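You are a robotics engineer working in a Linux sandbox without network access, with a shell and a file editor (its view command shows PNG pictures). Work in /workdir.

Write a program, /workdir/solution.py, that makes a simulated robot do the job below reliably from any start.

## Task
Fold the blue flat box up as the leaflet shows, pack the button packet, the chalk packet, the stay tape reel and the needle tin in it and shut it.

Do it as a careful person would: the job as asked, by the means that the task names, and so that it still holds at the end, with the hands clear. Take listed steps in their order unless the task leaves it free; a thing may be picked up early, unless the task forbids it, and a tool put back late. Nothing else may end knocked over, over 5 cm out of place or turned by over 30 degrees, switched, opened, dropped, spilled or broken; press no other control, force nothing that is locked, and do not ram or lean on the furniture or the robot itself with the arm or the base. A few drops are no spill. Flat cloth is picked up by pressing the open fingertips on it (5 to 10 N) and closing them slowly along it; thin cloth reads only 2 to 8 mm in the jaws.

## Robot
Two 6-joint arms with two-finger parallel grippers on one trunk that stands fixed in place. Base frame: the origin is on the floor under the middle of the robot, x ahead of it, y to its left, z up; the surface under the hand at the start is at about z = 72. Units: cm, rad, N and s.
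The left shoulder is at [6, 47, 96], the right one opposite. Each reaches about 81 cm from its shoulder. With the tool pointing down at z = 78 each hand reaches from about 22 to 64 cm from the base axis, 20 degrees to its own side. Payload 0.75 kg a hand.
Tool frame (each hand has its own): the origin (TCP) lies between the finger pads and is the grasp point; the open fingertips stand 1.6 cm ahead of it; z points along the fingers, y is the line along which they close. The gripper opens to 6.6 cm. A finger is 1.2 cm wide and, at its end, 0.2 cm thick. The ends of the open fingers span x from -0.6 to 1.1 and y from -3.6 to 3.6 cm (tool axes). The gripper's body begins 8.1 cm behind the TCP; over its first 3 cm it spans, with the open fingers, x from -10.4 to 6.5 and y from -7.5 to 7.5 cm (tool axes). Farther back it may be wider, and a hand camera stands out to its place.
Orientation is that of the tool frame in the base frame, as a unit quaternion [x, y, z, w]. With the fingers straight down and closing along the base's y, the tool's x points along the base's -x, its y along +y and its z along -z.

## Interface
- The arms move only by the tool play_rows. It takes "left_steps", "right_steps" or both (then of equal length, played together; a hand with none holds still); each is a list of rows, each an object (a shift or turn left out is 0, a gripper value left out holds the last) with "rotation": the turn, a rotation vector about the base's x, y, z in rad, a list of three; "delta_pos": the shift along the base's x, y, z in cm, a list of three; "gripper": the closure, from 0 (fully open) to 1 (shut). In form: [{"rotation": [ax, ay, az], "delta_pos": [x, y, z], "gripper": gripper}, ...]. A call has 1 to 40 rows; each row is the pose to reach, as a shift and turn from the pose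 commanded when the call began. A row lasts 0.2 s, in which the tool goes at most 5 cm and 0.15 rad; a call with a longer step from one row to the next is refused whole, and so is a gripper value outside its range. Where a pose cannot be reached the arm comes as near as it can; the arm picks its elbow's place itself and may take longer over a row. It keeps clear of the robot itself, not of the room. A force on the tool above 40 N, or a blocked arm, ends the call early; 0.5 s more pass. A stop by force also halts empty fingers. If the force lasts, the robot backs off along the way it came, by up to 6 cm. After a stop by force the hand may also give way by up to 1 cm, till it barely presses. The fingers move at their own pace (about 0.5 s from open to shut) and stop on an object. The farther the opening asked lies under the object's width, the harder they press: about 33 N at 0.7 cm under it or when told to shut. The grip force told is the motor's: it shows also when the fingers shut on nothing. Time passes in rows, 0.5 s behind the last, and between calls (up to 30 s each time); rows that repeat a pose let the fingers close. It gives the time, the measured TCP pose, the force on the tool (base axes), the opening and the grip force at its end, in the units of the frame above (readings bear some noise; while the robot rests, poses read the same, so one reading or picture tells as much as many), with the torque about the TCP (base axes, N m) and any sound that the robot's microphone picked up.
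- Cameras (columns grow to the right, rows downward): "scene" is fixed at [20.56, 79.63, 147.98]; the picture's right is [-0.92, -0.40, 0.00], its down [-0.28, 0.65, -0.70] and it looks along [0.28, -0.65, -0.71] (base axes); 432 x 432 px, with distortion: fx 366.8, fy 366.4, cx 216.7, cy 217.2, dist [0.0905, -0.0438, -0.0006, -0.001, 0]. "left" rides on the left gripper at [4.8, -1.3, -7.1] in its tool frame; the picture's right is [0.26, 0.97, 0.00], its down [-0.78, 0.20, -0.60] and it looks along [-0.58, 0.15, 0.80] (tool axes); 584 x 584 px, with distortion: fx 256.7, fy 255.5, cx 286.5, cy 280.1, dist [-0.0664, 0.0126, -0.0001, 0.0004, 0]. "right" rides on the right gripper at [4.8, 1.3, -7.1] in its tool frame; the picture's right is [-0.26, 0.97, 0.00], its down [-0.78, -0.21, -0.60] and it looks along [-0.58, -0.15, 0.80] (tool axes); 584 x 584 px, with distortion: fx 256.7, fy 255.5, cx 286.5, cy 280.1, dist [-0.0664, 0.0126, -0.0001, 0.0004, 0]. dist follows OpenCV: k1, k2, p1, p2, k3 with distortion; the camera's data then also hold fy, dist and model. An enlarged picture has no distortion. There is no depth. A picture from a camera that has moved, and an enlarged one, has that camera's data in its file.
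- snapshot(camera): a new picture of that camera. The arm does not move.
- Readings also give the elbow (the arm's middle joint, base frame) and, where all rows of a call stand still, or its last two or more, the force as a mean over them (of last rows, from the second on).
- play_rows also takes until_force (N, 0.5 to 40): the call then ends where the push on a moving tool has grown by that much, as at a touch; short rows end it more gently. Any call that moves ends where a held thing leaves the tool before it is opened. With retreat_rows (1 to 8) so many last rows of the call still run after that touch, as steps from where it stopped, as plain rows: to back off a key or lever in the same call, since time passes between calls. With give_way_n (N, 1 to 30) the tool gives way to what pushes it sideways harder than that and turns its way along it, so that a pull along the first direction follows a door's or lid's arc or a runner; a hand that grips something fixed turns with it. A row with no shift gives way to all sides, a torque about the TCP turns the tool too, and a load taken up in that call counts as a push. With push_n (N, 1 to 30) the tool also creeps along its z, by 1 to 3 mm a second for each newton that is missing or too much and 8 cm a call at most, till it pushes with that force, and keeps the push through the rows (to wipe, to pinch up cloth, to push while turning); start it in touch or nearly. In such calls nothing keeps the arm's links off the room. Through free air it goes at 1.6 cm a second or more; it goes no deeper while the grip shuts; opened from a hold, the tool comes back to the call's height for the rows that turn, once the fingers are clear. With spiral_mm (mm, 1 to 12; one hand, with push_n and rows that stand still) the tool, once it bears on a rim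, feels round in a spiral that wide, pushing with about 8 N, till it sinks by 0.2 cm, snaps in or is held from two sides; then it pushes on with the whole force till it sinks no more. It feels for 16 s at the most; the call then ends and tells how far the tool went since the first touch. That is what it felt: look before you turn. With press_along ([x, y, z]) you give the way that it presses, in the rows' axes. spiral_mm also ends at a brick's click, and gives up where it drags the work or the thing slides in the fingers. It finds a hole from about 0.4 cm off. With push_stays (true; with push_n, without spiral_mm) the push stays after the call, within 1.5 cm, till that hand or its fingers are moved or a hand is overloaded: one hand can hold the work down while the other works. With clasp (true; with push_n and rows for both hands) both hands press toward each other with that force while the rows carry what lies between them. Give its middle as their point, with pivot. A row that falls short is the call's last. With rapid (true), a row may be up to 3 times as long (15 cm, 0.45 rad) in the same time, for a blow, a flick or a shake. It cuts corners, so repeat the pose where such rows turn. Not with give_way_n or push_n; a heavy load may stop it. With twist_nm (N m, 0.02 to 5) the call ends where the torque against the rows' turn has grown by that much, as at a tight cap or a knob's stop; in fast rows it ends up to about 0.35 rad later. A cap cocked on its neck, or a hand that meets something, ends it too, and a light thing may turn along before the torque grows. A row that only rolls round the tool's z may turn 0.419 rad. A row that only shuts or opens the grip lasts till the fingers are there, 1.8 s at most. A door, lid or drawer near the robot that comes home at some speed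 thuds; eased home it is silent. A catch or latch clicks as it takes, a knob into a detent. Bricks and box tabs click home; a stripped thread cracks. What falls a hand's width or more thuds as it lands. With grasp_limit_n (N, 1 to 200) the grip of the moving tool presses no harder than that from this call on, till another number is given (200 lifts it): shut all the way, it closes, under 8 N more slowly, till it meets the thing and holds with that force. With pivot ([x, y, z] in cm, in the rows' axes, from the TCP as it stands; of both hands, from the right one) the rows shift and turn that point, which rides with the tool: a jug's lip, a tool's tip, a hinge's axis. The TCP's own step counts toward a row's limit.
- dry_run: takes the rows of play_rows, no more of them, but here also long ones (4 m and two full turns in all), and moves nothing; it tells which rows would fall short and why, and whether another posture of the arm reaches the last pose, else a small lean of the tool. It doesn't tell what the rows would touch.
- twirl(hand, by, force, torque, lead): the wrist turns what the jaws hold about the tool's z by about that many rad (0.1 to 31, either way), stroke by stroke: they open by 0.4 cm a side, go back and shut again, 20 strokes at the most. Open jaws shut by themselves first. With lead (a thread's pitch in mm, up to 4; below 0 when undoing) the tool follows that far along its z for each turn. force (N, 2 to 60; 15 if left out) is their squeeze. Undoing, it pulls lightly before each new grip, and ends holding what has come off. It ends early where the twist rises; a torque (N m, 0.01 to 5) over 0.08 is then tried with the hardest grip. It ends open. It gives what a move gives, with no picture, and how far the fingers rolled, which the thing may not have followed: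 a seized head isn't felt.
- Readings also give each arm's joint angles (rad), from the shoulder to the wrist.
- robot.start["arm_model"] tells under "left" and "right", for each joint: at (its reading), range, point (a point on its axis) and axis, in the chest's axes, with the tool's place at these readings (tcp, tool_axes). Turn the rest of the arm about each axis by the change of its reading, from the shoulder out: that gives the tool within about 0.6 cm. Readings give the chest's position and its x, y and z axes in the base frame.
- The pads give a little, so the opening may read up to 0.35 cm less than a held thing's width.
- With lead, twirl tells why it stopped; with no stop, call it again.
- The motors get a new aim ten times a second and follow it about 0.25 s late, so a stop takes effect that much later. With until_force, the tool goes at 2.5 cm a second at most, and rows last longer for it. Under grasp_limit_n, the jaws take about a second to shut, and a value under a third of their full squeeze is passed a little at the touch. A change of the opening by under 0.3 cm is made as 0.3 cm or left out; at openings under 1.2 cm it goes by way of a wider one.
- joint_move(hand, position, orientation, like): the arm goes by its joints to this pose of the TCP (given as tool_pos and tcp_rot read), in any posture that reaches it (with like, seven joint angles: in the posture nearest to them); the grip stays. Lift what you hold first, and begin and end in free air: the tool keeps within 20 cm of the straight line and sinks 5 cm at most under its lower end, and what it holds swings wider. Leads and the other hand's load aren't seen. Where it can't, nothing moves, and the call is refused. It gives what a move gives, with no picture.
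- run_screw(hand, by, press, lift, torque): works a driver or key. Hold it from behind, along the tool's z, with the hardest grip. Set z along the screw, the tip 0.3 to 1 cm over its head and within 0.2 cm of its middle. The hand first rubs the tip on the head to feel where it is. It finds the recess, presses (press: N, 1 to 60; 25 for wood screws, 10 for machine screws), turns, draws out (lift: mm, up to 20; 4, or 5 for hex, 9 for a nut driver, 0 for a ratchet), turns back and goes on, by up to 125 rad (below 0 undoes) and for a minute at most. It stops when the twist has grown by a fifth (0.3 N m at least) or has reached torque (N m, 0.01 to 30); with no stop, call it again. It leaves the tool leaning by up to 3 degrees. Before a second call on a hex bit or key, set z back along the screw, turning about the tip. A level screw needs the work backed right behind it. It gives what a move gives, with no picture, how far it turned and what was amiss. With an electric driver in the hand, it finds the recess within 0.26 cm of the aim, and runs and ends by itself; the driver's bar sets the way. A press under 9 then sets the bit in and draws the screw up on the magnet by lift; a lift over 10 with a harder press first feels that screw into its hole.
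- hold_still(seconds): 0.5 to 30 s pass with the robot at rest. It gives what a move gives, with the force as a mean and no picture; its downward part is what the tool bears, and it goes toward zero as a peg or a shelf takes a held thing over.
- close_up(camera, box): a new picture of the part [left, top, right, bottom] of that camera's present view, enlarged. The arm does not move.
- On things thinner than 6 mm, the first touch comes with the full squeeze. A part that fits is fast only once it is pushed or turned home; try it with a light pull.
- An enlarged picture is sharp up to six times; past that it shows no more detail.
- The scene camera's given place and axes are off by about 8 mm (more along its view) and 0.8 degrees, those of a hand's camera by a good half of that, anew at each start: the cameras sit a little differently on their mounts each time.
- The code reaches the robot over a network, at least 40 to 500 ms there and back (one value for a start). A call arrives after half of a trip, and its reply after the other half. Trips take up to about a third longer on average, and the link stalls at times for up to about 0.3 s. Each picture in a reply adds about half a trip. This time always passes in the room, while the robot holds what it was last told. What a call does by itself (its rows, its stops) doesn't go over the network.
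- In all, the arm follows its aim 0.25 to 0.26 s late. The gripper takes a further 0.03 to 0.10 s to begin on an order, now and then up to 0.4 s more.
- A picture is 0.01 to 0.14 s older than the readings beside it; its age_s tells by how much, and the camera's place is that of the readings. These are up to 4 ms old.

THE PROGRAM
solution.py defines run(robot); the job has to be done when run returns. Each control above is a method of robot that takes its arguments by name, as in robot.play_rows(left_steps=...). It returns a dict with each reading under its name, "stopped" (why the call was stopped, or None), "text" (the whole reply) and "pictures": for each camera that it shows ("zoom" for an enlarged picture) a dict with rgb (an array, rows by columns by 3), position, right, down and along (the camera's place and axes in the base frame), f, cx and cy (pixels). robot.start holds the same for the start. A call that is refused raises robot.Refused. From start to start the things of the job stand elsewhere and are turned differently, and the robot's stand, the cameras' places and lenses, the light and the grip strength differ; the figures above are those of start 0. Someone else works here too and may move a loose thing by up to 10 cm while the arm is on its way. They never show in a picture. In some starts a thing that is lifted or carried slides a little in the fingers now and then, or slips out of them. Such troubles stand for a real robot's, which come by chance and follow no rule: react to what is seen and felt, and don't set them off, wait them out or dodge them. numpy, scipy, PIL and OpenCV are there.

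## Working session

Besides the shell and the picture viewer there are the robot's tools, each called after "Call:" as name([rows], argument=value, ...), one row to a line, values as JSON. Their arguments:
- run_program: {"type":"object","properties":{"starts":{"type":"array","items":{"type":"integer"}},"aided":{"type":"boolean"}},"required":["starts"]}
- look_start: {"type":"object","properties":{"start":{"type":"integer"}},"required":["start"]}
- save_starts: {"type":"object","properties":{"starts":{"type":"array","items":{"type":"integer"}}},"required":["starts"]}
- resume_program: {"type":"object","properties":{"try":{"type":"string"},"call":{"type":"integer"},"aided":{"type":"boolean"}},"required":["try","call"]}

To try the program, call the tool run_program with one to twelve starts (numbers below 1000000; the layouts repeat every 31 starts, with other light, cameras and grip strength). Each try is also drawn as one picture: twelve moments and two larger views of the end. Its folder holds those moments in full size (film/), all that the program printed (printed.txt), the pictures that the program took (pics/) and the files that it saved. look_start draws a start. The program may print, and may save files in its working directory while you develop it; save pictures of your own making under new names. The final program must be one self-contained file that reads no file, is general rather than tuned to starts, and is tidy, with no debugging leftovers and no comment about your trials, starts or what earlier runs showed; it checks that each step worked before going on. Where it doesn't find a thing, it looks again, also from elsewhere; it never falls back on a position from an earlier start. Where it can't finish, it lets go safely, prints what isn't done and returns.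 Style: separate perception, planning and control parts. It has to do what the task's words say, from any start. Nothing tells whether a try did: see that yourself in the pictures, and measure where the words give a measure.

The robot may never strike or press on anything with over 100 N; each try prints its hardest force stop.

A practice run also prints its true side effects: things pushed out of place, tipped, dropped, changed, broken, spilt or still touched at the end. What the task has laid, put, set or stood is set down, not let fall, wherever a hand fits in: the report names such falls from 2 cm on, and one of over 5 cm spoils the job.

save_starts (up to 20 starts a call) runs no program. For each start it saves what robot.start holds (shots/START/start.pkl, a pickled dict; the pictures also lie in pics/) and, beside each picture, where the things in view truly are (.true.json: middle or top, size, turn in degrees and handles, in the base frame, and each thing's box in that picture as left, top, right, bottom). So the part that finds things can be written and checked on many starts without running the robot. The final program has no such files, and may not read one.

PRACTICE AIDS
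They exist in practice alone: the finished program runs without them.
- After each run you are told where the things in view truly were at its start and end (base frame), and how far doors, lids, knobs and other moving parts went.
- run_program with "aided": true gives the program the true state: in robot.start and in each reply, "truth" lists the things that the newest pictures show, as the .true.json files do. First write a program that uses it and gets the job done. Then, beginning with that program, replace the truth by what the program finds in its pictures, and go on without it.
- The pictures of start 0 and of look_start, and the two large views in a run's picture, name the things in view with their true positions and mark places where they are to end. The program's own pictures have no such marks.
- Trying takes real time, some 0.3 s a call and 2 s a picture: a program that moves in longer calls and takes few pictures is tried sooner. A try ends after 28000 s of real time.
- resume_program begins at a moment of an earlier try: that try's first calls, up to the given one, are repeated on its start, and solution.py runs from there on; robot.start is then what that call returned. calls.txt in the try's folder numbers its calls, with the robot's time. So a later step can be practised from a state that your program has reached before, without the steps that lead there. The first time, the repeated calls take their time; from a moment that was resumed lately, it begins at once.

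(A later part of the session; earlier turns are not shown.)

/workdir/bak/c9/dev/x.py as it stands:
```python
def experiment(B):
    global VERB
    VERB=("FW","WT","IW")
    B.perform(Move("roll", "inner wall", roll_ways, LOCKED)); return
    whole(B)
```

```bash
cd /workdir; cat src/o_packer.py; cat dev/dev.py dev/pk.py dev/whole.py
```

```text
# ---------------------------------------------------------------- control: packing and shutting

class Packer(Folder):
    """Brings the items into the folded tray with whichever hand suits."""

    def __init__(self, robot):
        super().__init__(robot)
        self.items = wanted_items()

    def other(self, arm):
        return self.right if arm is self.left else self.left

    def relocate(self, rate):
        """Slide the tray, with whatever lies in it, to the site that is rated best; False if there is none."""
        self.tries["relocate"] += 1
        move = self.tries["relocate"] < 10 and relocation(self.carton, self.room, self.left.linkage, self.left.joints, rate)
        if move:
            self.park(self.right)
            self.perform(move)
        return bool(move)

    def calibrate(self, arm):
        """Learn the other arm's errors from pictures of the tray, whose place is known."""
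        self.tries["calibrate"] += 1
        self.park(self.other(arm))
        for _ in range(2):
            pictures = self.tour(arm, self.carton.pose([0, 2, 3]), 7)
            trial = self.tracker.expecting(self.carton, 0.2, 0.5, {})
            trial.fit(pictures, (40, 40, 30, 30, 20, 20, 14, 10, 7, 5, 3, 3))
            if rim_share(trial, pictures) > 0.55:
                return self.tracker.adopt(trial)
        raise Trouble(f"the {arm.hand} hand's camera did not make out the box")

    def support(self, point, item=None):
        """The point, at the height of what the item would stand on there."""
        height = TABLE_Z
        if (np.abs(self.carton.pose.inverse()(point)[:2]) < [9.2, 7.4]).all():
            below = [other for other in self.others(item) if np.linalg.norm((other.pose.p - point)[:2]) < 2.0]
            height = TABLE_Z + CARD + ITEM_HEIGHT * len(below)
        elif self.board and np.abs(self.board.inverse()(point)[:2]).max() < BOARD_SIDE / 2:
            height = BOARD_Z
        return np.array([*point[:2], height])

    def spot(self, item, picture, middle, radius):
        """Note where the item lies, if the picture shows it within the radius."""
        camera = self.tracker.camera(picture)[0]
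        pose, score = TopView(picture, camera, self.support(middle, item), radius).find(item)
        if score > 0.4 and abs(self.support(pose.p, item)[2] - pose.p[2]) > 0.1:
            pose, score = TopView(picture, camera, self.support(pose.p, item), 3.0).find(item)
        found = score > (0.7 if radius > 2.5 else 0.6)
        if found:
            item.pose = pose
            item.place = self.carton.pose.inverse() @ pose if is_inside(item, self.carton) else None
        return found

    def spot_below(self, item, arm, middle):
        """Whether the hand's camera shows the item at or near the spot; else it is sought all round."""
        picture = arm.snapshot()
        if self.spot(item, picture, middle, 6.0) or self.spot(item, picture, middle, 2.0):
            return True
        self.search([item], middle)
        return False

    def overviews(self, target):
        """Pictures of a spot on the table, one after another, each from another side."""
        eyes = []
        for arm in (self.right, self.left) if target[1] < 0 and self.tries["calibrate"] else (self.left, self.right):
            mount = self.tracker.mount(arm.hand)
            poses, postures = reachable_views(self.tracker, self.room, arm.hand, target, 25, (90, 72, 55), TABLE_Z + 11)
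            for _ in range(min(2, len(poses))):
                cameras = np.array([pose(mount.p) for pose in poses])
                merits = 0.3 * cameras[:, 2] - 0.3 * np.abs(postures - arm.joints).sum(1)
                index = np.argmax(merits - sum(4 * np.exp(-np.linalg.norm(cameras - eye, axis=1) / 10) for eye in eyes))
                eyes.append(cameras[index])
                self.park(self.other(arm))
                if self.travel(arm, postures[index]):
                    yield arm.snapshot()

    def search(self, items, first):
        """Look for the items about a spot, then in the tray, on the board and all round."""
        spots = [first, self.carton.pose.p] + ([self.board.p] if self.board else [])
        ring = [middle + 16 * turn_deg(EZ, bearing)[:, 0] for middle in (first, spots[-1]) for bearing in range(0, 360, 72)]
        for target, views in [(spot, 3) for spot in spots] + [(spot, 1) for spot in ring]:
            for picture in islice(self.overviews(self.support(target)), views):
                items = [item for item in items if not self.spot(item, picture, target, 15.0)]
                if not items:
                    return
        for item in items:
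            item.pose = item.place = None

    def others(self, item):
        for other in self.items:
            if other.place:
                other.pose = self.carton.pose @ other.place
        return [other for other in self.items if other.pose and other is not item]

    def next_transfer(self, todo):
        """The ease, hand, way and item of the next transfer; None if the tray has been moved instead.

        An item that reaches no free place wherever the tray stands is laid on top of another.
        """
        linkages, others = self.tracker.linkages, self.others(None)
        grips = {item: grips_for(self.carton, item, self.others(item), linkages, self.room) for item in todo}
        tops = [tuple(item.place.p + ITEM_HEIGHT * EZ) for item in others if item.place and item.place.p[2] < 1]
        for places in filter(None, (free_places(self.carton, others), tops)):
            plan = packing_plan(self.carton, grips, places, linkages, self.room)
            if not plan or (not self.tries["relocate"] and (len(plan) < len(todo) or plan[0][0] < 0.2)):
                if self.relocate(lambda sites: packing_scores(sites, linkages, places, list(grips.values()))):
                    return None
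            if plan:
                return plan[0]
        raise Trouble(f"the {todo[0].name} cannot be brought to the box")

    def pack(self):
        self.search([item for item in self.items if not item.place],
                    self.board.p if self.board else np.array([42.0, -12.0, TABLE_Z]))
        self.fetch()
        unseen = [item for item in self.others(None) if item.place]
        for picture in islice(self.overviews(self.carton.pose.p), 3):
            if not (unseen := [item for item in unseen if not self.spot(item, picture, item.pose.p, 2.0)]):
                break
        if astray := unseen + [item for item in self.items if not item.pose]:
            self.search(astray, self.carton.pose.p)
        self.fetch()

    def fetch(self):
        """Bring in the items that have been found outside the tray."""
        while todo := [item for item in self.items if item.pose and not item.place and self.tries[item.name] < 9]:
            if transfer := self.next_transfer(todo):
                _, hand, way, item = transfer
                if hand == "right" and not self.tries["calibrate"]:
                    self.calibrate(self.right)
                    self.search(todo, np.mean([item.pose.p for item in todo], 0))
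                else:
                    self.transfer(item, self.arms[hand], way)

    def transfer(self, item, arm, way):
        """Bring an item along the way, unless it is found to have moved, and see where it has got to."""
        self.tries[item.name] += 1
        self.park(self.other(arm))
        planned = item.pose
        if not self.travel(arm, way.merit(arm.linkage, self.room)[0][0, 0]) or not self.spot_below(item, arm, planned.p):
            return
        shift, spun = item.pose.p - planned.p, wrap_deg(4 * (item.pose.yaw - planned.yaw)) / 4
        if np.linalg.norm(shift) > 1.5 or abs(spun) > 15:
            return
        start = Pose(way.poses[0].p + shift, turn_deg(EZ, spun) @ way.poses[0].R)
        path = densified([start, Pose([*start.p[:2], way.poses[1].p[2]], start.R), *way.poses[2:-1]], 2.0)
        place, undisturbed = self.carton.pose.inverse() @ way.poses[-1], True
        try:
            self.pick(arm, start.shifted(-0.4 * EZ * self.tries["missed", item.name]))
            self.play(arm, path + path[-1:] * 2, holding=True)
            if undisturbed := self.glance(arm, 1.5):
                self.set_down(arm, self.carton.pose @ place)
        except Mishap:
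            self.tries["missed", item.name] += arm.pose.p[2] < start.p[2] + 3
        if arm.is_holding:
            self.put_back(arm, path, start)
        released = arm.pose([TIP_X, 0, 1.0])
        arm.glide(arm.pose.shifted(EZ * max(0.5, CARRY_Z + 1 - arm.pose.p[2])), opening=arm.opening + 0.1, rest=0)
        arm.grip(FULL_OPENING, grasp_limit_n=200)
        self.spot_below(item, arm, released)
        if not undisturbed:
            self.look([self.carton], 5, 20, {})

    def lower(self, arm, pose):
        """Come straight down to a pose, the last part gently; False if something is in the way well above it."""
        above = pose.shifted(1.7 * EZ)
        if not arm.glide(Pose([*pose.p[:2], arm.pose.p[2]], pose.R), above, step=1.0, holding=arm.is_holding):
            return False
        arm.settle(above, 0.15, 2)
        for _ in range(3):
            arm.glide(pose, step=0.35, until_force=9)
            if arm.force[2] > 5 or arm.pose.p[2] < pose.p[2] + 0.15:
                break
        return arm.pose.p[2] < pose.p[2] + 1.1

    def pick(self, arm, pose):
        """Grip an item lightly, with the fingertips just off the ground."""
        if not self.lower(arm, pose):
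            raise Mishap
        if arm.force[2] > 4:
            arm.glide(arm.loaded(arm.force).shifted(0.6 * EZ))
        self.play(arm, [arm.pose] * 3, 0.0, grasp_limit_n=10)
        if not 3.2 < arm.opening < 5.6:
            arm.grip(FULL_OPENING, grasp_limit_n=200)
            raise Mishap

    def set_down(self, arm, pose):
        if not self.lower(arm, pose.shifted(-0.1 * EZ)):
            raise Mishap
        arm.play([arm.pose] * 3, arm.opening + 1.1, grasp_limit_n=200)

    def put_back(self, arm, path, start):
        back = path[np.argmin([pose_gap(arm.pose, pose) for pose in path])::-1]
        arm.glide(*[pose for pose in back if pose.p[2] > CARRY_Z - 0.1] or back[:1], holding=True)
        self.lower(arm, start)
        arm.play([arm.pose] * 3, FULL_OPENING, grasp_limit_n=200)


class Job(Packer):
    """Shuts the lid with both hands, one in front of the box and one behind it."""

    front = behind = None

    def shutting_site(self):
        """Have the box where both hands reach it, and give each its part."""
        while True:
            self.front, self.behind = (self.arms[hand] for hand in shutting_hands(self.carton.pose.yaw))
            ease = min(easiest(plan(self.carton), arm.linkage, self.room, arm.joints)[2]
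                       for plan, arm in ((tuck_ways, self.front), (hook_ways, self.behind)))
            if ease > max(0.05, 0.22 - 0.03 * self.tries["relocate"]) or not self.relocate(
                    lambda sites: packing_scores(sites, self.tracker.linkages, [], [])):
                break
        if ease < 0:
            raise Trouble("no place was found for the box that both hands reach")

    def trace(self, keys, step):
        """Take the front hand through poses, each with its opening."""
        arm = self.front
        for pose, opening, _ in keys:
            path = densified([arm.pose, pose], step, 0.07)
            self.play(arm, path + path[-1:] * 2, [*np.linspace(arm.opening, opening, len(path) + 1)[1:], opening, opening])

    def see_lid(self, cartons, pictures):
        """See how the lid stands while a hand holds the back wall; it is like one of the cartons."""
        priors = [self.tracker.expecting(carton, 0.5, 3, {"back wall": 2.5, "lid": 7, "lid flap": 7}) for carton in cartons]
        pictures = [*pictures, self.front.snapshot(), self.behind.snapshot()]
        shares = {trial: (rim_share(trial, pictures), rim_share(trial, pictures, "lid"))
                  for trial in (follow_carton(prior, pictures) for prior in priors)}
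        best = max(shares, key=lambda trial: sum(shares[trial]))
        if min(shares[best]) < 0.6:
            raise Mishap
        self.tracker.adopt(best)

    def bring_lid_over(self, hook, stance):
        """The front hand backs the tray while the other one pushes the lid over, and then rises above the lid."""
        tuck = tuck_ways(self.carton)[list(STANCES).index(stance)]
        self.descend(self.front, tuck, *tuck_parts(self.carton, stance)["back"][0][:2])
        self.descend(self.behind, hook, hook.poses[0], HOOK_OPENING)
        path = hook.poses[1:]
        for _ in range(3):
            parts = tuck_parts(self.carton, stance)
            if not self.behind.glide(*path, step=0.7, rest=3):
                raise Mishap
            for _ in range(2):
                self.front.settle(parts["back"][0][0], 0.2, 1)
                self.behind.settle(path[-1], 0.15, 1)
            self.trace(parts["rise"][:1], 1.5)
            picture = self.front.snapshot()
            self.trace(parts["rise"][1:], 1.5)
            self.see_lid([self.carton.changed(AJAR)], [picture])
            if lid_slope(self.carton) > 138:
                return
            reached, wanted = (hook_pose(state, *hook.stance) for state in (self.carton, self.carton.changed(AJAR)))
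            path = [self.behind.pose.shifted(np.clip(wanted.p - reached.p, -1.5, 1.5))]
            self.trace(parts["rise"][:1] + tuck_parts(self.carton, stance)["back"], 1.0)
        raise Mishap

    def tuck_flap(self, stance):
        """Tuck the flap in and let go of the lid to see whether it stays; if not, bend the flap farther."""
        for deeper in (0.0, 0.35, 0.7):
            ajar, parts = self.carton, tuck_parts(self.carton, stance, deeper)
            self.trace(parts["meet"], 0.8)
            self.trace(parts["tuck"] + parts["free"], 0.4)
            self.trace(parts["meet"][:1] + parts["rise"][1:], 1.5)
            self.see_lid([ajar.changed(TUCKED), ajar], [])
            if is_tucked(self.carton):
                return
        raise Mishap

    def press_home(self, stance):
        """Hold the lid down flush for a while, so that its creases settle."""
        over, home = tuck_parts(self.carton, stance)["home"]
        self.trace([over], 1.5)
        self.trace([home], 0.4)
        self.front.wait(30)

    def close_lid(self):
        self.park(self.behind)
        tuck = self.reach(self.front, tuck_ways)
        hook = tuck and self.reach(self.behind, hook_ways, [self.front])
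        if not hook:
            return
        before = self.carton.angles
        with suppress(Mishap):
            self.bring_lid_over(hook, tuck.stance)
            self.tuck_flap(tuck.stance)
            self.press_home(tuck.stance)
        self.leave(self.front, 3.0)
        self.park(self.front)
        self.leave(self.behind, 4.0)
        spreads = {"back wall": 1.5, "lid": 5} if is_tucked(self.carton) else {"back wall": 7, "lid": 10, "lid flap": 8}
        self.look([self.carton.changed({**before, **angles}) for angles in (SPRUNG_OPEN, SHUT, {})], 1.0, 5, spreads)

    def press_lid(self):
        self.park(self.behind)
        if way := self.reach(self.front, home_ways):
            with suppress(Mishap):
                self.press_home(way.stance)
            self.leave(self.front, 3.0)
            self.look([self.carton], 1.0, 5, {"lid": 5})

    def shut(self):
        self.note_board(0.0 if all(item.place for item in self.items) else ITEM_HEIGHT)
        while not is_tucked(self.carton):
            self.tries["shut"] += 1
            if self.tries["shut"] > 5:
                raise Trouble("the lid would not stay down")
            self.shutting_site()
            if not self.tries["calibrate"]:
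                self.calibrate(self.right)
            self.close_lid()
        for _ in range(3):
            if lid_slope(self.carton) < FLUSH:
                self.press_lid()
        self.park(self.left)

    def persist(self, step):
        """Do a step of the job; after trouble let go, find the box anew and take the step up where it stands."""
        for _ in range(3):
            try:
                return step()
            except Trouble:
                self.let_go()
                self.look([self.carton], 5, 20, {name: 10 for name in FOLDS if self.carton.angles[name] > 3})
        return step()

    def undone(self):
        """What is still to be done, as far as it is known."""
        folded = is_rolled(self.carton) and self.body.clicks >= 2
        return (["folding the box up with both tabs home"] * (not folded)
                + [f"packing the {item.name}" for item in self.items if not item.place]
                + ["shutting the lid flush"] * int(lid_slope(self.carton) < FLUSH))


def run(robot):
    job = Job(robot)
    try:
        job.survey()
        for step in (job.fold, job.pack, job.shut):
            job.persist(step)
    except Trouble as trouble:
        print(f"Stopped, because {trouble}.")
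        job.let_go()
    undone = job.undone()
    print(f"Not done: {', '.join(undone)}." if undone else "The box is folded, packed and shut.")


import sys, pickle, time, base64, zlib, traceback
np.set_printoptions(precision=2, suppress=True, linewidth=170)
LOG=open('log.txt','w'); TRUTH={}; FRESH=[]; NV=[0]
def log(*a):
    print(*a,file=LOG); LOG.flush()
def short(n): return n.replace('blue flat box','').strip() or 'box'
ABBR={n:''.join(w[0] for w in n.split()).upper() for n in FOLDS}; ABBR['lid']='LID'; ABBR['lid flap']='FLAP'
_call=Body.call; CALLS=[]
def _logged(self,control,**a):
    try: r=_call(self,control,**a)
    except Trouble as t: log('   REFUSED',str(t)[:100],{k:np.round(v,2) for k,v in a.items() if k in('position','like')},self.readings['left_joint angles']); raise
    CALLS.append((control,a,{k:v for k,v in r.items() if k not in('pictures','truth')}))
    if r.get('truth'):
        FRESH[:]=[short(t['name']) for t in r['truth']]
        for t in r['truth']: TRUTH[short(t['name'])]=t
    extra=[l[:130] for l in r['text'].split('\n') if not l.startswith(('left_','right_','chest','clock','left joints','right joints','stops so far')) and 'as much as was asked' not in l]
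    if control in('play_rows','joint_move','hold_still') and (extra or r['stopped']): log('   !',self.robot._n-1+OFFSET[0],control,r['stopped'] or '',[e for e in extra if not r['stopped'] or r['stopped'][:20] not in e])
    return r
Body.call=_logged
def fmt(angles): return ' '.join(f'{ABBR[n]}={v:.0f}' for n,v in angles.items() if abs(v)>1.5)
def truth_line():
    if 'box' not in TRUTH: return ''
    b=TRUTH['box']; return f"T({b['centre'][0]},{b['centre'][1]},{b['yaw']:.0f}{' tilt %d'%b['tilt'] if b['tilt'] else ''}) "+fmt({n:TRUTH[n]['now'] for n in FOLDS if n in FRESH and 'now' in TRUTH[n]})
def est(B,tag=''):
    c=B.carton; log(f"#{B.body.robot._n-1} {tag} E({c.pose.p[0]:.1f},{c.pose.p[1]:.1f},{c.pose.yaw:.1f}) {fmt(c.angles)} | {truth_line()}")
def state(B,arm,tag,frame,aim=None):
    p=frame.inverse()@arm.pose; s=''
    if aim is not None: s=f'err {frame.R.T@(arm.pose.p-aim.p)} {np.degrees(frame.R.T@rotvec_of(arm.pose.R@aim.R.T)).round(1)}'
    log(f"#{B.body.robot._n-1} {tag} tip {p([TIP_X,0,TIP_Z])} {s} F {(frame.R.T@arm.force).round(0)} w {arm.opening} g {B.body.readings[arm.hand+'_grip_force']:.0f} | {truth_line()}")
def draw(pic,cam,carton):
    im=pic.rgb.copy(); ch,pts,J,e=edge_evidence(pic,cam,carton,3)
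    for uv,m in zip(pic.project(pts,cam),e): cv2.circle(im,tuple(int(v) for v in uv*16),16,(255,255,0) if abs(m)<2.5 else (255,0,0),-1,cv2.LINE_AA,4)
    return im
def save(im,tag):
    NV[0]+=1; cv2.imwrite(f'v_{NV[0]:03d}_{tag}.jpg',im[...,::-1])
DRAW=False; VERB=0; LAST=[]
_conv=is_convincing
def is_convincing(tracker,pictures,folds):
    r=_conv(tracker,pictures,folds); LAST[:]=[len(pictures),rim_share(tracker,pictures)]
    if not r: log('   unsure',len(pictures),f'{LAST[1]:.2f}',{ABBR[n]:(round(tracker.carton.angles[n]),*map(int,tracker.agreement(pictures,fold=n))) for n in folds})
    if DRAW or not r:
        for p in pictures[-2 if len(pictures)==2 else -1:]: save(draw(p,tracker.camera(p)[0],tracker.carton),'fit')
    return r
_perform=Folder.perform; _glance=Bench.glance; _play=Arm.play; _easiest=easiest; EASE=[None]; NM=[0]; STOP=[None]
def easiest(*a):
    r=_easiest(*a); EASE[0]=(r[0],round(r[2],2)); return r
def diffs(B):
    c=B.carton; b=TRUTH.get('box'); o=[]
    for n in FOLDS:
        t=TRUTH[n].get('now') if n in TRUTH and n in FRESH else None
        if abs(c.angles[n])>2.5 or abs(t or 0)>2.5: o.append(f"{ABBR[n]}{c.angles[n]:.0f}"+(f"/{t:.0f}" if t is not None and abs(t-c.angles[n])>2.5 else '' if t is not None else '?'))
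    return f"({c.pose.p[0]:.1f},{c.pose.p[1]:.1f},{c.pose.yaw:.0f})"+(f"[{b['centre'][0]-c.pose.p[0]:.1f},{b['centre'][1]-c.pose.p[1]:.1f},{wrap_deg(b['yaw']-c.pose.yaw):.0f}] " if b else ' ')+' '.join(o)
class Halt(Exception): pass
def perform(B,move):
    if STOP[0] and STOP[0](B,move): raise Halt
    checkpoint(B,f'm{B.count:02d}',quiet=True); n=B.body.robot._n-1+OFFSET[0]; B.count+=1; NOTE[:]=[]
    try: _perform(B,move)
    finally: log(f"m{B.count-1:02d} #{n} {move.skill} {ABBR.get(move.name,'')}{'>(%.0f,%.0f,%.0f)'%(*move.goal.p[:2],move.goal.yaw) if move.goal else ''} {' '.join(NOTE)} v{LAST[0]}:{LAST[1]:.2f} {diffs(B)}")
LAST[:]=[0,0]; NOTE=[]
def glance(B,arm,*a):
    NOTE.append(f'e{EASE[0]}'.replace(' ','')); p=B.carton.pose; r=_glance(B,arm,*a); g=pose_gap(p,B.carton.pose)
    if not r or g>.15: NOTE.append(f'glance {g:.2f}' if r else 'MOVED')
    return r
def play(arm,poses,*a,**k):
    r=_play(arm,poses,*a,**k)
    if VERB: R=arm.tracker.carton.pose.R; P=arm.tracker.carton.pose.inverse()@arm.pose; log(f"  #{arm.body.robot._n-1+OFFSET[0]} {arm.hand[0]} {sys._getframe(1).f_code.co_name[:5]}/{sys._getframe(2).f_code.co_name[:5]} tip {P([TIP_X,0,TIP_Z])} el {np.degrees(np.arcsin(-arm.pose.R[2,2])):.0f} B {arm.tracker.carton.pose.R.T[:2]@(np.array(TRUTH['box']['centre'])-arm.tracker.carton.pose.p) if 'box' in TRUTH else ''}{TRUTH['box']['tilt'] if 'box' in TRUTH else ''} F {(R.T@arm.force).round()} M {(R.T@arm.torque).round(1)} w {arm.opening} | "+(truth_line() if VERB is True else ' '.join(f"{ABBR[n]}={TRUTH[n]['now']:.0f}" for n in FOLDS if ABBR[n] in VERB and n in FRESH)))
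    return r
Folder.perform=perform; Bench.glance=glance; Arm.play=play; Bench.count=0
def _mis(self,*a): NOTE.append('MISHAP:'+sys._getframe(1).f_code.co_name+'/'+sys._getframe(2).f_code.co_name)
Mishap.__init__=_mis
def peek(B,point,size=28,tag='peek'):
    w=B.first['scene']; cam=B.tracker.camera(w)[0]; uv=w.project(np.array(point,float),cam); h=size/2*w.focal[0]/np.linalg.norm(point-cam.p)
    c=np.clip(uv-h,0,w.size-1-2*h); r=B.body.call('close_up',camera='scene',box=[int(v) for v in(*c,*(c+2*h))]); save(r['pictures']['zoom']['rgb'],tag)
def handpic(B,arm,tag='hand'): save(B.body.call('snapshot',camera=arm.hand)['pictures'][arm.hand]['rgb'],tag)
def checkpoint(B,name,extra=None,quiet=False):
    B.body.call('hold_still',seconds=0.5); n=B.body.robot._n-1
    t=B.tracker; pose=lambda p:(p.p,p.R)
    d=dict(errors=t.errors,cov=t.cov,carton=(pose(t.carton.pose),t.carton.angles),truth=TRUTH,fresh=FRESH,room=B.room.__dict__,extra=extra,more=dict(count=B.count,tries=dict(B.tries),clicks=B.body.clicks,board=pose(B.board) if B.board else None,items=[(i.pose and pose(i.pose),i.place and pose(i.place)) for i in getattr(B,'items',[])]),readings={k:v for k,v in B.body.readings.items() if k.startswith(('left_','right_'))},start=B.start)
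    open(f'ck_{name}_{n+OFFSET[0]}.pkz','wb').write(zlib.compress(pickle.dumps(d)))
    if not quiet: log('checkpoint',name,n+OFFSET[0])
OFFSET=[0]
class Shim:
    def __init__(s,robot,start): s.__dict__.update(_r=robot,start=start)
    def __getattr__(s,k): return getattr(s._r,k)
def begin(robot,cls=None):
    cls=cls or Folder
    if not globals().get('CK'):
        B=cls(robot); B.start={k:v for k,v in robot.start.items() if k!='truth'}
        B.start['pictures']={k:{**v,'rgb':np.zeros_like(v['rgb'])} for k,v in B.start['pictures'].items()}
        for t in robot.start.get('truth',[]): TRUTH[short(t['name'])]=t; FRESH.append(short(t['name']))
        return B
    d=pickle.loads(zlib.decompress(base64.b64decode(CK))); B=cls(Shim(robot,d['start'])); B.start=d['start']; B.body.readings.update(d['readings'])
    t=B.tracker; t.errors=d['errors']; t.cov=d['cov']; t.carton=Carton(Pose(*d['carton'][0]),d['carton'][1]); TRUTH.update(d['truth']); FRESH[:]=d['fresh']; B.room.__dict__.update(d['room']); B.extra=d['extra']
    m=d.get('more')
    if m: B.count=m['count']; B.tries=Counter(m['tries']); B.body.clicks=m['clicks']; B.board=Pose(*m['board']) if m['board'] else None
    for i,(a,b) in zip(getattr(B,'items',[]),(m or {}).get('items',[])): i.pose=a and Pose(*a); i.place=b and Pose(*b)
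    OFFSET[0]=CKN-(robot._n-1)
    return B
def run(robot):
    t0=time.time(); B=begin(robot,globals().get('Job'))
    try: experiment(B)
    except Halt: log('halt')
    except Trouble as t: log('TROUBLE',t)
    except Exception: log(traceback.format_exc())
    pickle.dump(CALLS,open('calls.pkl','wb'))
    log(f"end #{robot._n-1} clock {B.body.readings['clock']} real {time.time()-t0:.0f}")
ITEMS=('button packet','needle tin','chalk packet','stay tape reel')
def item_truth(n):
    t=TRUTH.get(n); return f"T({t['centre'][0]},{t['centre'][1]},{t['centre'][2]} y{t['yaw']:.0f} t{t['tilt']}){'' if n in FRESH else '?'}" if t else ''
_find=TopView.find; SC=[0]
def find(V,item):
    r=_find(V,item); SC[0]=r[1]; return r
TopView.find=find
_spot=Packer.spot; SAVED=[None]
def spot(B,item,picture,middle,radius):
    r=_spot(B,item,picture,middle,radius); t=TRUTH.get(item.name)
    log(f"  #{B.body.robot._n-1+OFFSET[0]} spot {item.name[:6]} {picture.camera[0]} r{radius:.0f} {SC[0]:.2f}",(f"at {item.pose.p.round(1)} err {(item.pose.p+[0,0,.85]-t['centre']).round(1) if t else ''} {'' if item.is_round or not t else round(wrap_deg(2*(item.pose.yaw-t['yaw']))/2)} {'IN %s'%item.place.p.round(1) if item.place else ''}" if r else 'NO '+item_truth(item.name)))
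    if SAVED[0] is not picture and (PICS or not r or SC[0]<.75): SAVED[0]=picture; save(picture.rgb,'spot_'+item.name[:4])
    return r
Packer.spot=spot; PICS=False
_transfer=Packer.transfer
def transfer(B,item,arm,way):
    checkpoint(B,f't{B.count:02d}',quiet=True); B.count+=1; NOTE[:]=[]
    log(f"t{B.count-1:02d} #{B.body.robot._n-1+OFFSET[0]} {item.name} {arm.hand} lean {np.degrees(np.arccos(-way.poses[0].R[2,2])):.0f} e{way.merit(arm.linkage,B.room)[1][0]:.2f} to {B.carton.pose.inverse()(way.foot.p).round(1)}")
    try: _transfer(B,item,arm,way)
    finally: log('   ',' '.join(NOTE),item_truth(item.name),diffs(B))
Packer.transfer=transfer
_cal=Packer.calibrate
def calibrate(B,arm):
    _cal(B,arm); log(f"#{B.body.robot._n-1+OFFSET[0]} calibrated",np.degrees(B.tracker.offsets(arm.hand)).round(1),B.tracker.errors[BLOCK[arm.hand]][6:9].round(2),'sd',np.degrees(np.sqrt(np.diag(B.tracker.cov)[BLOCK[arm.hand]][:6])).round(2),diffs(B))
Packer.calibrate=calibrate
def nr(B): return f"#{B.body.robot._n-1+OFFSET[0]}"
def lid_truth(): return ' '.join(f"{ABBR[n]}={TRUTH[n]['now']:.0f}{'' if n in FRESH else '?'}" for n in ('back wall','lid','lid flap','left lid wing','right lid wing') if n in TRUTH and 'now' in TRUTH[n])
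def lid_est(B): return ' '.join(f"{ABBR[n]}{B.carton.angles[n]:.0f}" for n in ('back wall','lid','lid flap'))
_see=Job.see_lid; _close=Job.close_lid; _press_lid=Job.press_lid; _let=Bench.let_go; _trace=Job.trace; _fc=follow_carton; TR=[]
def follow_carton(prior,pictures):
    r=_fc(prior,pictures); TR.append((r,pictures)); del TR[:-3]; return r
def see_lid(B,cartons,pictures):
    try: _see(B,cartons,pictures)
    finally: seen(B,cartons)
def seen(B,cartons):
    log('  ',nr(B),'see',[f"{lid_slope(t.carton):.0f}:{rim_share(t,p):.2f}+{rim_share(t,p,'lid'):.2f}" for t,p in TR[-len(cartons):]],lid_est(B),'|',lid_truth())
    for p in TR[-1][1][-2:]: save(draw(p,B.tracker.camera(p)[0],B.carton),'see')
def trace(B,keys,step):
    for k in keys:
        _trace(B,[k],step); NOTE.append(f"{TRUTH['lid']['now']+TRUTH['back wall']['now']:.0f}/{TRUTH['lid flap']['now']:.0f}{'' if 'lid flap' in FRESH else '?'}" if 'lid' in TRUTH else '')
def close_lid(B):
    checkpoint(B,f'c{B.count:02d}',quiet=True); B.count+=1; NOTE[:]=[]; log(f'c{B.count-1:02d}',nr(B),'close',B.front.hand)
    try: _close(B)
    finally:
        log('   ',' '.join(NOTE)); log('   ',f'v{LAST[0]}:{LAST[1]:.2f}',lid_est(B),'|',lid_truth(),diffs(B)[:32])
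        for p in TR[-1][1][-2:]: save(draw(p,B.tracker.camera(p)[0],B.carton),'shut')
def press_lid(B):
    _press_lid(B); log(nr(B),'press lid',lid_est(B),'|',lid_truth())
def let_go(B):
    log(nr(B),'LET GO',sys.exc_info()[1]); _let(B)
Job.see_lid=see_lid; Job.close_lid=close_lid; Job.press_lid=press_lid; Bench.let_go=let_go; Job.trace=trace
def whole(B):
    if not globals().get('CK'): B.survey(); log(diffs(B))
    if not any(i.pose for i in B.items): B.persist(B.fold); checkpoint(B,'folded')
    if not all(i.place for i in B.items): B.persist(B.pack); checkpoint(B,'packed')
    B.persist(B.shut); log('undone',B.undone())
def experiment(B):
    whole(B)
```

```bash
cd /workdir; cat dev/x.py; cat lg.sh; ls runs 2>/dev/null | tail -5; grep -n RUNS tmp/t.py | head -3; for r in 080_start71; do ./lg.sh $r 190 | tail -32; done
```

```text
def experiment(B):
    global VERB
    VERB=('FW','WT','IW','LS','RS','LFE','RFE')
    _p=Arm.play
    def play(arm,*a,**k):
        r=_p(arm,*a,**k)
        if sys._getframe(2).f_code.co_name=='roll': peek(B,B.carton.pose([0,-6,3]),26)
        return r
    Arm.play=play
    B.perform(next_move(B.carton,B.tries,B.locked,B.room,B.left.linkage,B.left.joints))
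#!/bin/bash
# compact log
cat /workdir/runs/$1/log.txt | grep -v "the held thing left the tool\|force on the tool changed by" | sed -E 's/ (FW|WT|IW|LS|RS|LFE|RFE)90\??( |$)/ /g; s/ (FW|WT|IW|LS|RS|LFE|RFE)90\??( |$)/ /g; s/ [LR]BE(8[3-9]|9[0-2])\??( |$)/ /g;s/ [LR]BE(8[3-9]|9[0-2])\??( |$)/ /g' | cut -c1-${2:-150}
080_start63
080_start71
080_start74
080_start79
081_start71
61:RUNS=['70s62','70s67','79s68','79s72','80s63','80s71','80s74','80s79']
m02 #71 pinch >(42,36,-116) e(0,0.38) v2:0.96 (42.3,35.6,-115)[0.4,0.1,-0] LS42
m03 #90 pinch LS e(3,0.94) v2:0.95 (42.0,35.4,-115)[0.4,0.1,-0] LS84
m04 #109 pry RS e(1,0.99) v2:0.97 (41.9,36.7,-116)[0.4,0.1,0] LS85 RS26
m05 #135 pry RS e(1,0.99) v2:0.98 (41.8,36.2,-115)[0.4,0.1,0] LS86 RS41
m06 #161 pinch RS e(0,0.82) v2:0.95 (41.4,36.6,-116)[0.4,0.1,1] LS84 RS84
m07 #181 pinch LFE e(1,0.99) v2:0.90 (42.5,36.7,-110)[0.4,0.1,1] LS81 LFE83 RS86
m08 #205 pinch LBE e(0,0.54) v2:0.89 (41.5,37.5,-113)[0.5,0.1,0] LS79 LFE86 RS84
m09 #226 pinch RFE e(0,0.65) v2:0.90 (42.5,36.4,-119)[0.4,0.2,-0] LS80? LFE83 RS81 RFE82
m10 #250 pinch >(38,39,-31) e(1,0.9) v2:0.94 (37.9,38.4,-31)[0.5,0.1,0] LS79 LFE84 RS81 RFE84
m11 #268 pinch RBE e(1,0.53) v2:0.91 (37.9,37.1,-27)[0.4,0.1,1] LS79 LFE85 RS79 RFE84 
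m12 #290 pinch >(44,44,-3) e(2,0.71) v2:0.95 (43.5,44.1,-2)[0.4,0.1,-0] LS80 LFE84 RS79 RFE84? 
m13 #308 pinch >(46,44,-2) e(1,1.0) v2:0.81 (45.8,44.0,-2)[0.4,0.1,-0] LS80 LFE84 RS79 RFE84 
m14 #326 pinch FW e(1,0.58) v2:0.92 (45.1,43.5,-1)[0.4,0.1,-0] FW51 LS81 LFE86 RS79 RFE85 RBE87/84
m15 #351 pinch WT e(0,0.83) v2:0.85 (44.2,45.8,-1)[0.4,0.2,0] FW54/36 WT8/58 LS83 LFE87 RS80 RFE86 RBE86/84
m16 #372 pinch WT e(0,0.84) MISHAP:take/pinch v2:0.84 (44.2,47.8,-2)[0.4,0.2,-0] FW41 WT59 LS83 LFE87 RS80 RFE86 RBE86/84
   ! 411 play_rows stopped in row 4 (left hand): the force on the tool passed its limit at 41 N (the readings are from after the stop); the commanded pose is now the measured one []
m17 #388 roll IW e(0,0.57) MISHAP:play/roll v2:0.87 (44.1,49.4,-4)[0.3,0.1,-0] FW47 WT68/59 IW11/24 LS86 LFE88 RS86 RFE88 
m18 #420 roll IW e(0,0.52) v2:0.69 (44.6,55.5,-5)[0.2,0.1,0] FW19/22 WT58 IW18 LS84 LFE83/87 LBE81/85 RS83 RFE83/87 RBE82
m19 #459 roll IW e(0,0.34) MISHAP:clamp/roll v2:0.88 (44.8,61.3,-5)[0.4,0.1,0] FW17 WT57 IW16 LS87 LFE87 RS84 RFE86 
m20 #496 pinch >(46,52,155) e(0,0.88) v2:0.86 (45.6,51.5,155)[0.4,0.0,1] FW16 WT62/58 IW14/17 LS85 LFE87 RS86 RFE87 
m21 #513 roll IW e(1,0.82) MISHAP:clamp/roll v2:0.91 (42.9,46.0,155)[0.4,0.1,-0] FW18 WT47/58 IW28/17 LS86 LFE89 RS85 RFE88 
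m22 #550 roll IW e(1,0.82) MISHAP:clamp/roll v2:0.88 (39.8,40.4,156)[0.5,0.1,0] FW17 WT46/58 IW31/17 LS85 LFE89 RS85 RFE87 
m23 #587 roll IW e(1,0.83) MISHAP:clamp/roll v2:0.86 (36.9,34.8,157)[0.5,0.1,0] FW18 WT43/58 IW33/17 LS85 LFE89 RS85 RFE87 
m24 #624 roll IW  v2:0.86 (36.9,34.8,157)[0.5,0.1,0] FW18 WT43/58 IW33/17 LS85 LFE89 RS85 RFE87 
#624 LET GO the inner wall would not go where it should
m25 #635 roll IW  v2:0.85 (37.0,34.7,157)[0.4,0.2,0] FW16 WT50/58 IW26/17 LS85 LFE87 LBE88/84 RS84 RFE87 
#635 LET GO the inner wall would not go where it should
m26 #647 roll IW  v2:0.85 (37.0,34.8,157)[0.4,0.1,0] FW16 WT55/58 IW21/17 LS85 LFE87 LBE87/84 RS84? RFE87 
#647 LET GO the inner wall would not go where it should
m27 #658 roll IW  v2:0.85 (37.0,34.7,157)[0.4,0.2,0] FW16 WT59 IW17 LS85 LFE88 RS84 RFE87 
TROUBLE the inner wall would not go where it should
end #658 clock 1367.6 real 2124
```

```bash
cd /workdir; grep -l "roll" runs/*/log.txt | xargs grep -c "lead/roll\|lead /roll\|play/roll" | grep -v ":0" | tail -20; grep -l "FW=.*WT=.*IW=" runs/*/log.txt | tail -30 | tr '\n' ' '; cat tmp/c.py
```

```text
runs/052_start13/log.txt:1
runs/053_start13/log.txt:11
runs/054_start13/log.txt:11
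runs/060_start47/log.txt:1
runs/064_start47/log.txt:11
runs/065_start47/log.txt:11
runs/066_start47/log.txt:11
runs/070_start67/log.txt:1
runs/071_start67/log.txt:4
runs/072_start67/log.txt:11
runs/073_start67/log.txt:19
runs/074_start67/log.txt:10
runs/075_start67/log.txt:11
runs/076_start67/log.txt:12
runs/077_start67/log.txt:12
runs/080_start71/log.txt:1
runs/035_start19/log.txt runs/036_start19/log.txt runs/037_start19/log.txt runs/040_start19/log.txt runs/041_start19/log.txt runs/042_start19/log.txt runs/045_start19/log.txt runs/046_start19/log.txt runs/047_start19/log.txt runs/048_start19/log.txt runs/049_start19/log.txt runs/052_start13/log.txt runs/053_start13/log.txt runs/054_start13/log.txt runs/060_start33/log.txt runs/061_start33/log.txt runs/063_start47/log.txt runs/064_start47/log.txt runs/065_start47/log.txt runs/066_start47/log.txt runs/071_start67/log.txt runs/072_start67/log.txt runs/073_start67/log.txt runs/074_start67/log.txt runs/075_start67/log.txt runs/076_start67/log.txt runs/077_start67/log.txt exec(open('/workdir/tmp/t.py').read())
run,ck,lo,hi=sys.argv[1],sys.argv[2],int(sys.argv[3]),int(sys.argv[4]); hand=(sys.argv[5:]+['left'])[0]
B=bench(run,ck); arm=B.arms[hand]; F=B.carton.pose if len(sys.argv)<7 else Pose()
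for n,(c,a,r) in enumerate(calls(run),1):
    if lo<=n<=hi:
        B.body.readings.update(r); P=F.inverse()@arm.pose
        print(n,c[:5],len(a.get(hand+'_steps',[])),'tip',P([TIP_X,0,TIP_Z]),'el %.0f'%np.degrees(np.arcsin(-arm.pose.R[2,2])),'F',(F.R.T@arm.force).round(),'w',arm.opening,'g',round(B.body.readings[hand+'_grip_force']),(r.get('stopped') or '')[:50])
```

```bash
cd /workdir; for r in 066_start47 077_start67 073_start67 054_start13; do echo == $r; grep "roll" runs/$r/log.txt | cut -c1-170 | head -21; done; python3 tmp/c.py 80s71 m18 421 452
```

```text
== 066_start47
  #572 l play/roll tip [ 0.34 -4.49  3.83] el 22 B [1.75 0.3 ]0 F [1. 1. 5.] M [-0.1  0.1  0. ] w 1.76 | FW=80 WT=95 IW=9
  #573 l play/roll tip [-0.14 -3.34  3.59] el 46 B [1.33 0.59]0 F [-2.  3.  2.] M [-0.2  0.   0.1] w 2.94 | FW=81 WT=95 IW=9
  #574 l play/roll tip [-0.13 -3.02  4.09] el 70 B [1.33 0.59]0 F [-3.  2.  4.] M [-0.2 -0.   0.1] w 3.25 | FW=80 WT=95 IW=9
  #575 l play/roll tip [-0.18 -2.88  4.67] el 88 B [1.33 0.59]0 F [-1. -0.  9.] M [-0.2 -0.1 -0. ] w 3.21 | FW=80 WT=93 IW=14
  #576 l play/roll tip [-0.26 -4.17  4.62] el 88 B [1.19 0.99]0 F [-1.  2. 10.] M [ 0.1 -0.   0. ] w 0.0 | FW=80 WT=93 IW=13
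  #577 l play/roll tip [ 0.01 -4.57  4.35] el 66 B [1.43 0.55]0 F [-1.  1. 13.] M [ 0.1 -0.  -0. ] w 0.0 | FW=81 WT=88 IW=25
  #578 l play/roll tip [ 0.26 -5.14  4.26] el 66 B [1.61 0.47]0 F [-3.  4.  1.] M [0. 0. 0.] w 2.58 | FW=85 WT=89 IW=30
  #579 l play/roll tip [ 0.12 -7.38  4.93] el 72 B [ 1.43 -0.88]0 F [-5.  1. -2.] M [-0.  0.  0.] w 5.78 | FW=86 WT=87 IW=23
  #580 l play/roll tip [-0.12 -6.73  3.75] el 84 B [ 1.44 -1.1 ]0 F [-2.  1.  2.] M [-0.  -0.1  0. ] w 4.96 | FW=87 WT=89 IW=24
  #581 l play/roll tip [-0.17 -6.35  2.32] el 90 B [ 1.55 -0.38]0 F [-1. -0.  6.] M [ 0.  -0.   0.1] w 3.57 | FW=91 WT=98 IW=34
  #582 l play/roll tip [ 0.07 -6.38  1.06] el 90 B [ 1.71 -0.02]0 F [-2. -2.  7.] M [ 0.  -0.  -0.1] w 2.73 | FW=91 WT=98 IW=55
  #587 l clamp/roll tip [ 0.15 -6.72  1.49] el 86 B [1.7  0.43]0 F [-2.  1. -3.] M [-0.   0.   0.1] w 2.75 | FW=90 WT=80 IW=99
m24 #558 roll IW e(1, 0.8) v2:0.82 (33.7,51.1,-154)[-0.9,-0.6,-1] FW90 WT90/80 IW90/99 LS90 LFE90? LBE87 RS90 RFE90? RBE88
== 077_start67
  #418 l play/roll tip [-0.32 -3.96  4.05] el 22 B [0.21 1.44]0 F [-1. -0.  6.] M [-0.3 -0.  -0. ] w 1.77 | FW=75 WT=96 IW=8
  #419 l play/roll tip [ 0.07 -3.36  3.92] el 45 B [0.61 1.39]0 F [-1.  1.  6.] M [-0.3  0.1 -0.1] w 2.81 | FW=74 WT=96 IW=9
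  #420 l play/roll tip [ 0.06 -3.03  4.39] el 70 B [0.61 1.39]0 F [-3. -0.  8.] M [-0.2  0.1  0.1] w 2.94 | FW=74 WT=95 IW=10
  #421 l play/roll tip [ 0.09 -2.92  5.  ] el 86 B [0.61 1.39]0 F [-6.  1. 14.] M [-0.3  0.1 -0. ] w 2.89 | FW=75 WT=95 IW=12
  #422 l play/roll tip [ 0.33 -3.94  4.82] el 89 B [0.77 1.88]0 F [-2.  3. 22.] M [ 0.1  0.3 -0.1] w 0.0 | FW=75 WT=93 IW=14
  #423 l play/roll tip [ 0.52 -4.32  4.8 ] el 61 B [0.93 1.56]0 F [-0.  4. 18.] M [-0.   0.1 -0.1] w 0.0 | FW=75 WT=89 IW=21
  #424 l play/roll tip [ 0.34 -5.26  5.36] el 63 B [0.75 1.78]0 F [ 0.  2. 18.] M [0.1 0.1 0. ] w 2.73 | FW=76 WT=85 IW=27
  #425 l play/roll tip [ 0.1  -6.8   5.48] el 74 B [0.57 1.9 ]0 F [ 2.  4. 16.] M [ 0.4 -0.  -0.1] w 6.19 | FW=77 WT=83 IW=31
  #426 l play/roll tip [-0.74 -7.04  2.96] el 87 B [-0.02  1.16]0 F [1. 0. 4.] M [ 0.2 -0.1 -0.1] w 6.24 | FW=86 WT=82 IW=54
  #427 l play/roll tip [-0.7  -6.56  2.64] el 84 B [-0.06  0.76]0 F [-3.  3.  4.] M [ 0.  0. -0.] w 5.17 | FW=86 WT=84 IW=49
  #428 l play/roll tip [ 0.07 -6.88  2.09] el 88 B [ 0.59 -0.62]0 F [ 1. -2.  3.] M [0.1 0.  0.1] w 3.61 | FW=87 WT=88 IW=50
  #429 l play/roll tip [-0.03 -6.37  1.34] el 89 B [0.49 0.3 ]0 F [-0. -2.  6.] M [0.1 0.1 0. ] w 2.7 | FW=89 WT=97 IW=57
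  #434 l clamp/roll tip [-1.1  -6.46  0.8 ] el 87 B [0.52 0.6 ]0 F [-1.  1. -3.] M [-0. -0. -0.] w 2.86 | FW=90 WT=80 IW=98
m18 #406 roll IW e(0, 0.9) v2:0.85 (39.4,37.5,6)[0.3,0.3,0] FW90 WT90/80 IW90/98 LS90 LFE90 LBE88/85 RS90 RFE90 RBE88
== 073_start67
  #423 l play/roll tip [-0.35 -3.51  4.77] el 19 B [0.26 1.84]0 F [-0. -2.  4.] M [-0.2 -0.1  0. ] w 0.73 | FW=86 WT=85 IW=6
  #424 l play/roll tip [-0.12 -2.79  4.05] el 22 B [0.39 2.12]0 F [-0. -0.  1.] M [-0.1 -0.   0. ] w 1.9 | FW=87 WT=88 IW=6
  #425 l play/roll tip [ 0.23 -2.27  3.98] el 28 B [0.72 2.39]0 F [ 1. -1.  0.] M [-0.1 -0.  -0. ] w 2.26 | FW=87 WT=88 IW=5
  #426 l play/roll tip [ 0.27 -1.94  3.78] el 45 B [0.72 2.39]0 F [3. 0. 0.] M [-0.2 -0.   0. ] w 3.35 | FW=83 WT=92 IW=6
  #427 l play/roll tip [ 0.17 -1.79  3.8 ] el 50 B [0.62 2.4 ]0 F [4. 0. 1.] M [-0.1  0.   0. ] w 3.35 | FW=83 WT=94 IW=6
  #428 l play/roll tip [-0.26 -1.35  4.1 ] el 70 B [0.22 2.44]0 F [ 1. -0.  4.] M [-0.2  0.1  0.1] w 3.69 | FW=82 WT=95 IW=8
  #429 l play/roll tip [-0.22 -1.27  4.17] el 75 B [0.22 2.44]0 F [-2.  2.  9.] M [-0.3  0.   0. ] w 3.67 | FW=82 WT=94 IW=12
  #430 l play/roll tip [-0.03 -1.4   4.76] el 88 B [0.4  2.22]0 F [-6.  4. 12.] M [-0.2  0.  -0.2] w 3.61 | FW=83 WT=94 IW=13
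  #431 l play/roll tip [ 0.4  -2.15  4.62] el 89 B [0.79 2.08]0 F [-3.  2. 14.] M [-0.   0.2 -0.1] w 2.47 | FW=83 WT=93 IW=14
  #432 l play/roll tip [ 0.41 -2.94  4.38] el 86 B [0.74 2.59]0 F [-0.  4. 11.] M [ 0.1 -0.  -0. ] w 0.0 | FW=84 WT=90 IW=24
  #433 l play/roll tip [ 0.24 -3.52  4.23] el 81 B [0.68 1.99]0 F [ 4.  1. 10.] M [ 0.1  0.  -0.1] w 0.0 | FW=84 WT=88 IW=30
  #434 l play/roll tip [-0.37 -3.37  4.26] el 58 B [0.17 1.95]0 F [ 2. -1.  8.] M [ 0. -0.  0.] w 0.0 | FW=84 WT=90 IW=25
  #435 l play/roll tip [-0.55 -3.25  4.07] el 58 B [0.05 1.76]0 F [-1.  1.  4.] M [-0.1  0.  -0. ] w 0.78 | FW=88 WT=95 IW=21
  #436 l play/roll tip [-0.45 -4.    4.3 ] el 59 B [0.1  1.35]0 F [-1.  2. -2.] M [0. 0. 0.] w 2.65 | FW=87 WT=96 IW=20
  #437 l play/roll tip [-0.1  -4.59  4.96] el 60 B [0.46 0.91]0 F [-0.  1. -2.] M [ 0.   0.  -0.1] w 3.35 | FW=86 WT=91 IW=19
  #438 l play/roll tip [ 0.02 -5.61  5.15] el 68 B [0.59 0.29]0 F [ 2.  0. -1.] M [-0.  0. -0.] w 5.56 | FW=86 WT=89 IW=18
  #439 l play/roll tip [ 0.1  -5.69  4.99] el 73 B [0.57 0.09]0 F [-1.  1.  1.] M [ 0.   0.1 -0. ] w 5.25 | FW=85 WT=88 IW=18
  #440 l play/roll tip [ 0.32 -5.66  4.62] el 83 B [0.67 0.08]1 F [-7.  2. 17.] M [-0.4  0.1 -0. ] w 4.97 | FW=84 WT=88 IW=18
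  #441 l play/roll tip [ 0.41 -6.03  4.62] el 84 B [0.67 0.08]3 F [-13.   2.  36.] M [-0.8  0.4 -0.1] w 4.6 | FW=84 WT=88 IW=21
m18 #406 roll IW e(0, 0.84) MISHAP:roll/perform v2:0.93 (38.4,37.5,5)[0.4,0.3,0] FW53 WT61 IW8/12 LS87/84 LFE89 LBE86 RS85 RFE89 RBE88
== 054_start13
  #384 l play/roll tip [ 0.27 -3.76  4.2 ] el 20 F [ 1. -3.  9.] M [ 0.3  0.  -0.2] w 1.66 | FW=77 WT=93 IW=7
  #385 l play/roll tip [ 0.2  -3.05  3.85] el 45 F [-1.  0.  6.] M [-0.3 -0.   0.1] w 2.15 | FW=78 WT=94 IW=11
  #386 l play/roll tip [ 0.09 -2.74  4.26] el 70 F [0. 1. 6.] M [-0.2 -0.1  0.1] w 2.11 | FW=78 WT=94 IW=11
  #387 l play/roll tip [-0.15 -2.4   4.81] el 82 F [-2. -0.  5.] M [-0.1 -0.2 -0. ] w 2.41 | FW=79 WT=93 IW=12
  #388 l play/roll tip [-0.13 -3.57  4.68] el 83 F [-2.  2.  2.] M [ 0.  -0.1  0. ] w 0.0 | FW=80 WT=96 IW=8
  #389 l play/roll tip [ 0.22 -4.08  4.61] el 72 F [ 3. -1.  6.] M [ 0.1  0.  -0. ] w 0.0 | FW=80 WT=94 IW=11
  #390 l play/roll tip [-0.1  -4.45  4.86] el 72 F [-2.  3.  4.] M [ 0.1 -0.1  0. ] w 2.63 | FW=81 WT=91 IW=17
  #391 l play/roll tip [-0.12 -6.29  5.11] el 76 F [-3.  3.  1.] M [ 0.1 -0.   0.1] w 5.44 | FW=81 WT=92 IW=15
  #392 l play/roll tip [-0.18 -6.34  3.83] el 85 F [-0.  2. 10.] M [ 0.1 -0.2 -0. ] w 4.4 | FW=82 WT=81 IW=40
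  #393 l play/roll tip [-0.16 -6.24  2.01] el 90 F [-1.  2.  4.] M [ 0.1 -0.1  0. ] w 3.22 | FW=88 WT=97 IW=44
  #394 l play/roll tip [ 0.11 -6.3   1.02] el 89 F [-0. -0.  6.] M [ 0. -0.  0.] w 2.66 | FW=89 WT=98 IW=58
  #398 l clamp/roll tip [ 0.49 -7.36  0.62] el 89 F [ 2. -2.  1.] M [ 0.   0.1 -0. ] w 2.63 | FW=90 WT=78 IW=101
m15 #371 roll IW e(1, 0.71) v2:0.61 (32.2,42.5,-166)[0.3,-0.4,-1] FW88 WT127/78 IW51/101 LS90 LFE78/90 LBE92 RS90 RFE79/90 RBE88
421 joint 0 tip [-0.6  -5.96 10.36] el 53 F [-5. -2.  1.] w 6.56 g 0 
422 snaps 0 tip [-0.6  -5.96 10.36] el 53 F [-5. -2.  1.] w 6.56 g 0 
423 play_ 4 tip [ 0.48 -6.88  8.59] el 54 F [1. 1. 2.] w 1.98 g 0 
424 play_ 2 tip [-0.05 -7.31  8.13] el 54 F [2. 1. 2.] w 1.98 g 0 
425 play_ 2 tip [-0.18 -7.41  8.06] el 54 F [ 3. -0.  0.] w 1.98 g 0 
426 play_ 4 tip [ 0.04 -8.75  6.53] el 54 F [1. 1. 3.] w 1.98 g 0 
427 play_ 4 tip [ 0.   -8.95  6.25] el 54 F [2. 0. 3.] w 0.18 g 33 
428 play_ 5 tip [-0.55 -7.26  6.1 ] el 35 F [-5. -2.  3.] w 0.18 g 32 
429 play_ 5 tip [ 0.22 -4.5   5.98] el 17 F [-5. -3.  3.] w 0.18 g 33 
430 play_ 2 tip [ 0.2  -4.52  5.82] el 17 F [-3. -3.  2.] w 0.18 g 33 
431 play_ 2 tip [ 0.16 -4.53  5.59] el 17 F [-4. -2.  4.] w 0.18 g 33 
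432 play_ 2 tip [ 0.21 -4.51  5.48] el 16 F [-6. -3.  5.] w 0.18 g 33 
433 play_ 2 tip [ 0.29 -4.5   5.39] el 16 F [-5. -2.  6.] w 0.18 g 33 
434 play_ 2 tip [ 0.28 -4.52  5.31] el 16 F [-4. -3.  9.] w 0.18 g 33 
435 play_ 2 tip [ 0.12 -4.88  5.12] el 16 F [-0. -2.  9.] w 0.18 g 33 
436 play_ 6 tip [-0.2  -4.51  4.13] el 21 F [4. 0. 6.] w 1.68 g 3 
437 play_ 6 tip [-0.23 -3.21  3.96] el 45 F [3. 1. 8.] w 2.72 g 3 
438 play_ 7 tip [-0.06 -2.82  4.36] el 70 F [ 0.  1. 12.] w 3.1 g 3 
439 play_ 7 tip [ 0.13 -2.8   5.03] el 86 F [-2.  0. 16.] w 3.02 g 0 
440 play_ 10 tip [ 0.24 -4.1   5.17] el 88 F [-6.  1. 22.] w 0.55 g 33 
441 play_ 7 tip [-0.03 -5.61  4.47] el 61 F [-1. -3. 11.] w 0.19 g 33 
442 play_ 9 tip [-0.76 -4.4   3.91] el 64 F [ 5.  2. -3.] w 2.78 g 0 
443 play_ 11 tip [-0.05 -6.89  4.83] el 74 F [ 4.  1. -2.] w 6.17 g 0 
444 play_ 6 tip [ 0.14 -7.18  4.38] el 88 F [0. 1. 1.] w 6.17 g 0 
445 play_ 6 tip [-0.09 -6.61  3.18] el 84 F [-2.  0.  2.] w 4.76 g 0 
446 play_ 6 tip [ 0.06 -6.7   2.24] el 88 F [-2. -1.  1.] w 3.26 g 0 
447 play_ 5 tip [ 0.17 -6.18  1.21] el 89 F [ 0. -1.  3.] w 2.86 g 0 
448 play_ 3 tip [ 0.17 -6.25  1.42] el 90 F [-3.  1. 11.] w 1.58 g 33 
449 play_ 4 tip [-0.02 -7.    1.17] el 81 F [-1.  2.  9.] w 1.24 g 33 
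450 play_ 4 tip [-0.14 -7.69  0.74] el 86 F [ 1. -0.  3.] w 0.23 g 33 
451 play_ 7 tip [-0.31 -7.11  0.8 ] el 82 F [2. 1. 3.] w 0.23 g 33 
452 play_ 4 tip [-0.55 -6.81  1.25] el 86 F [ 2.  1. -2.] w 2.83 g 0 
```

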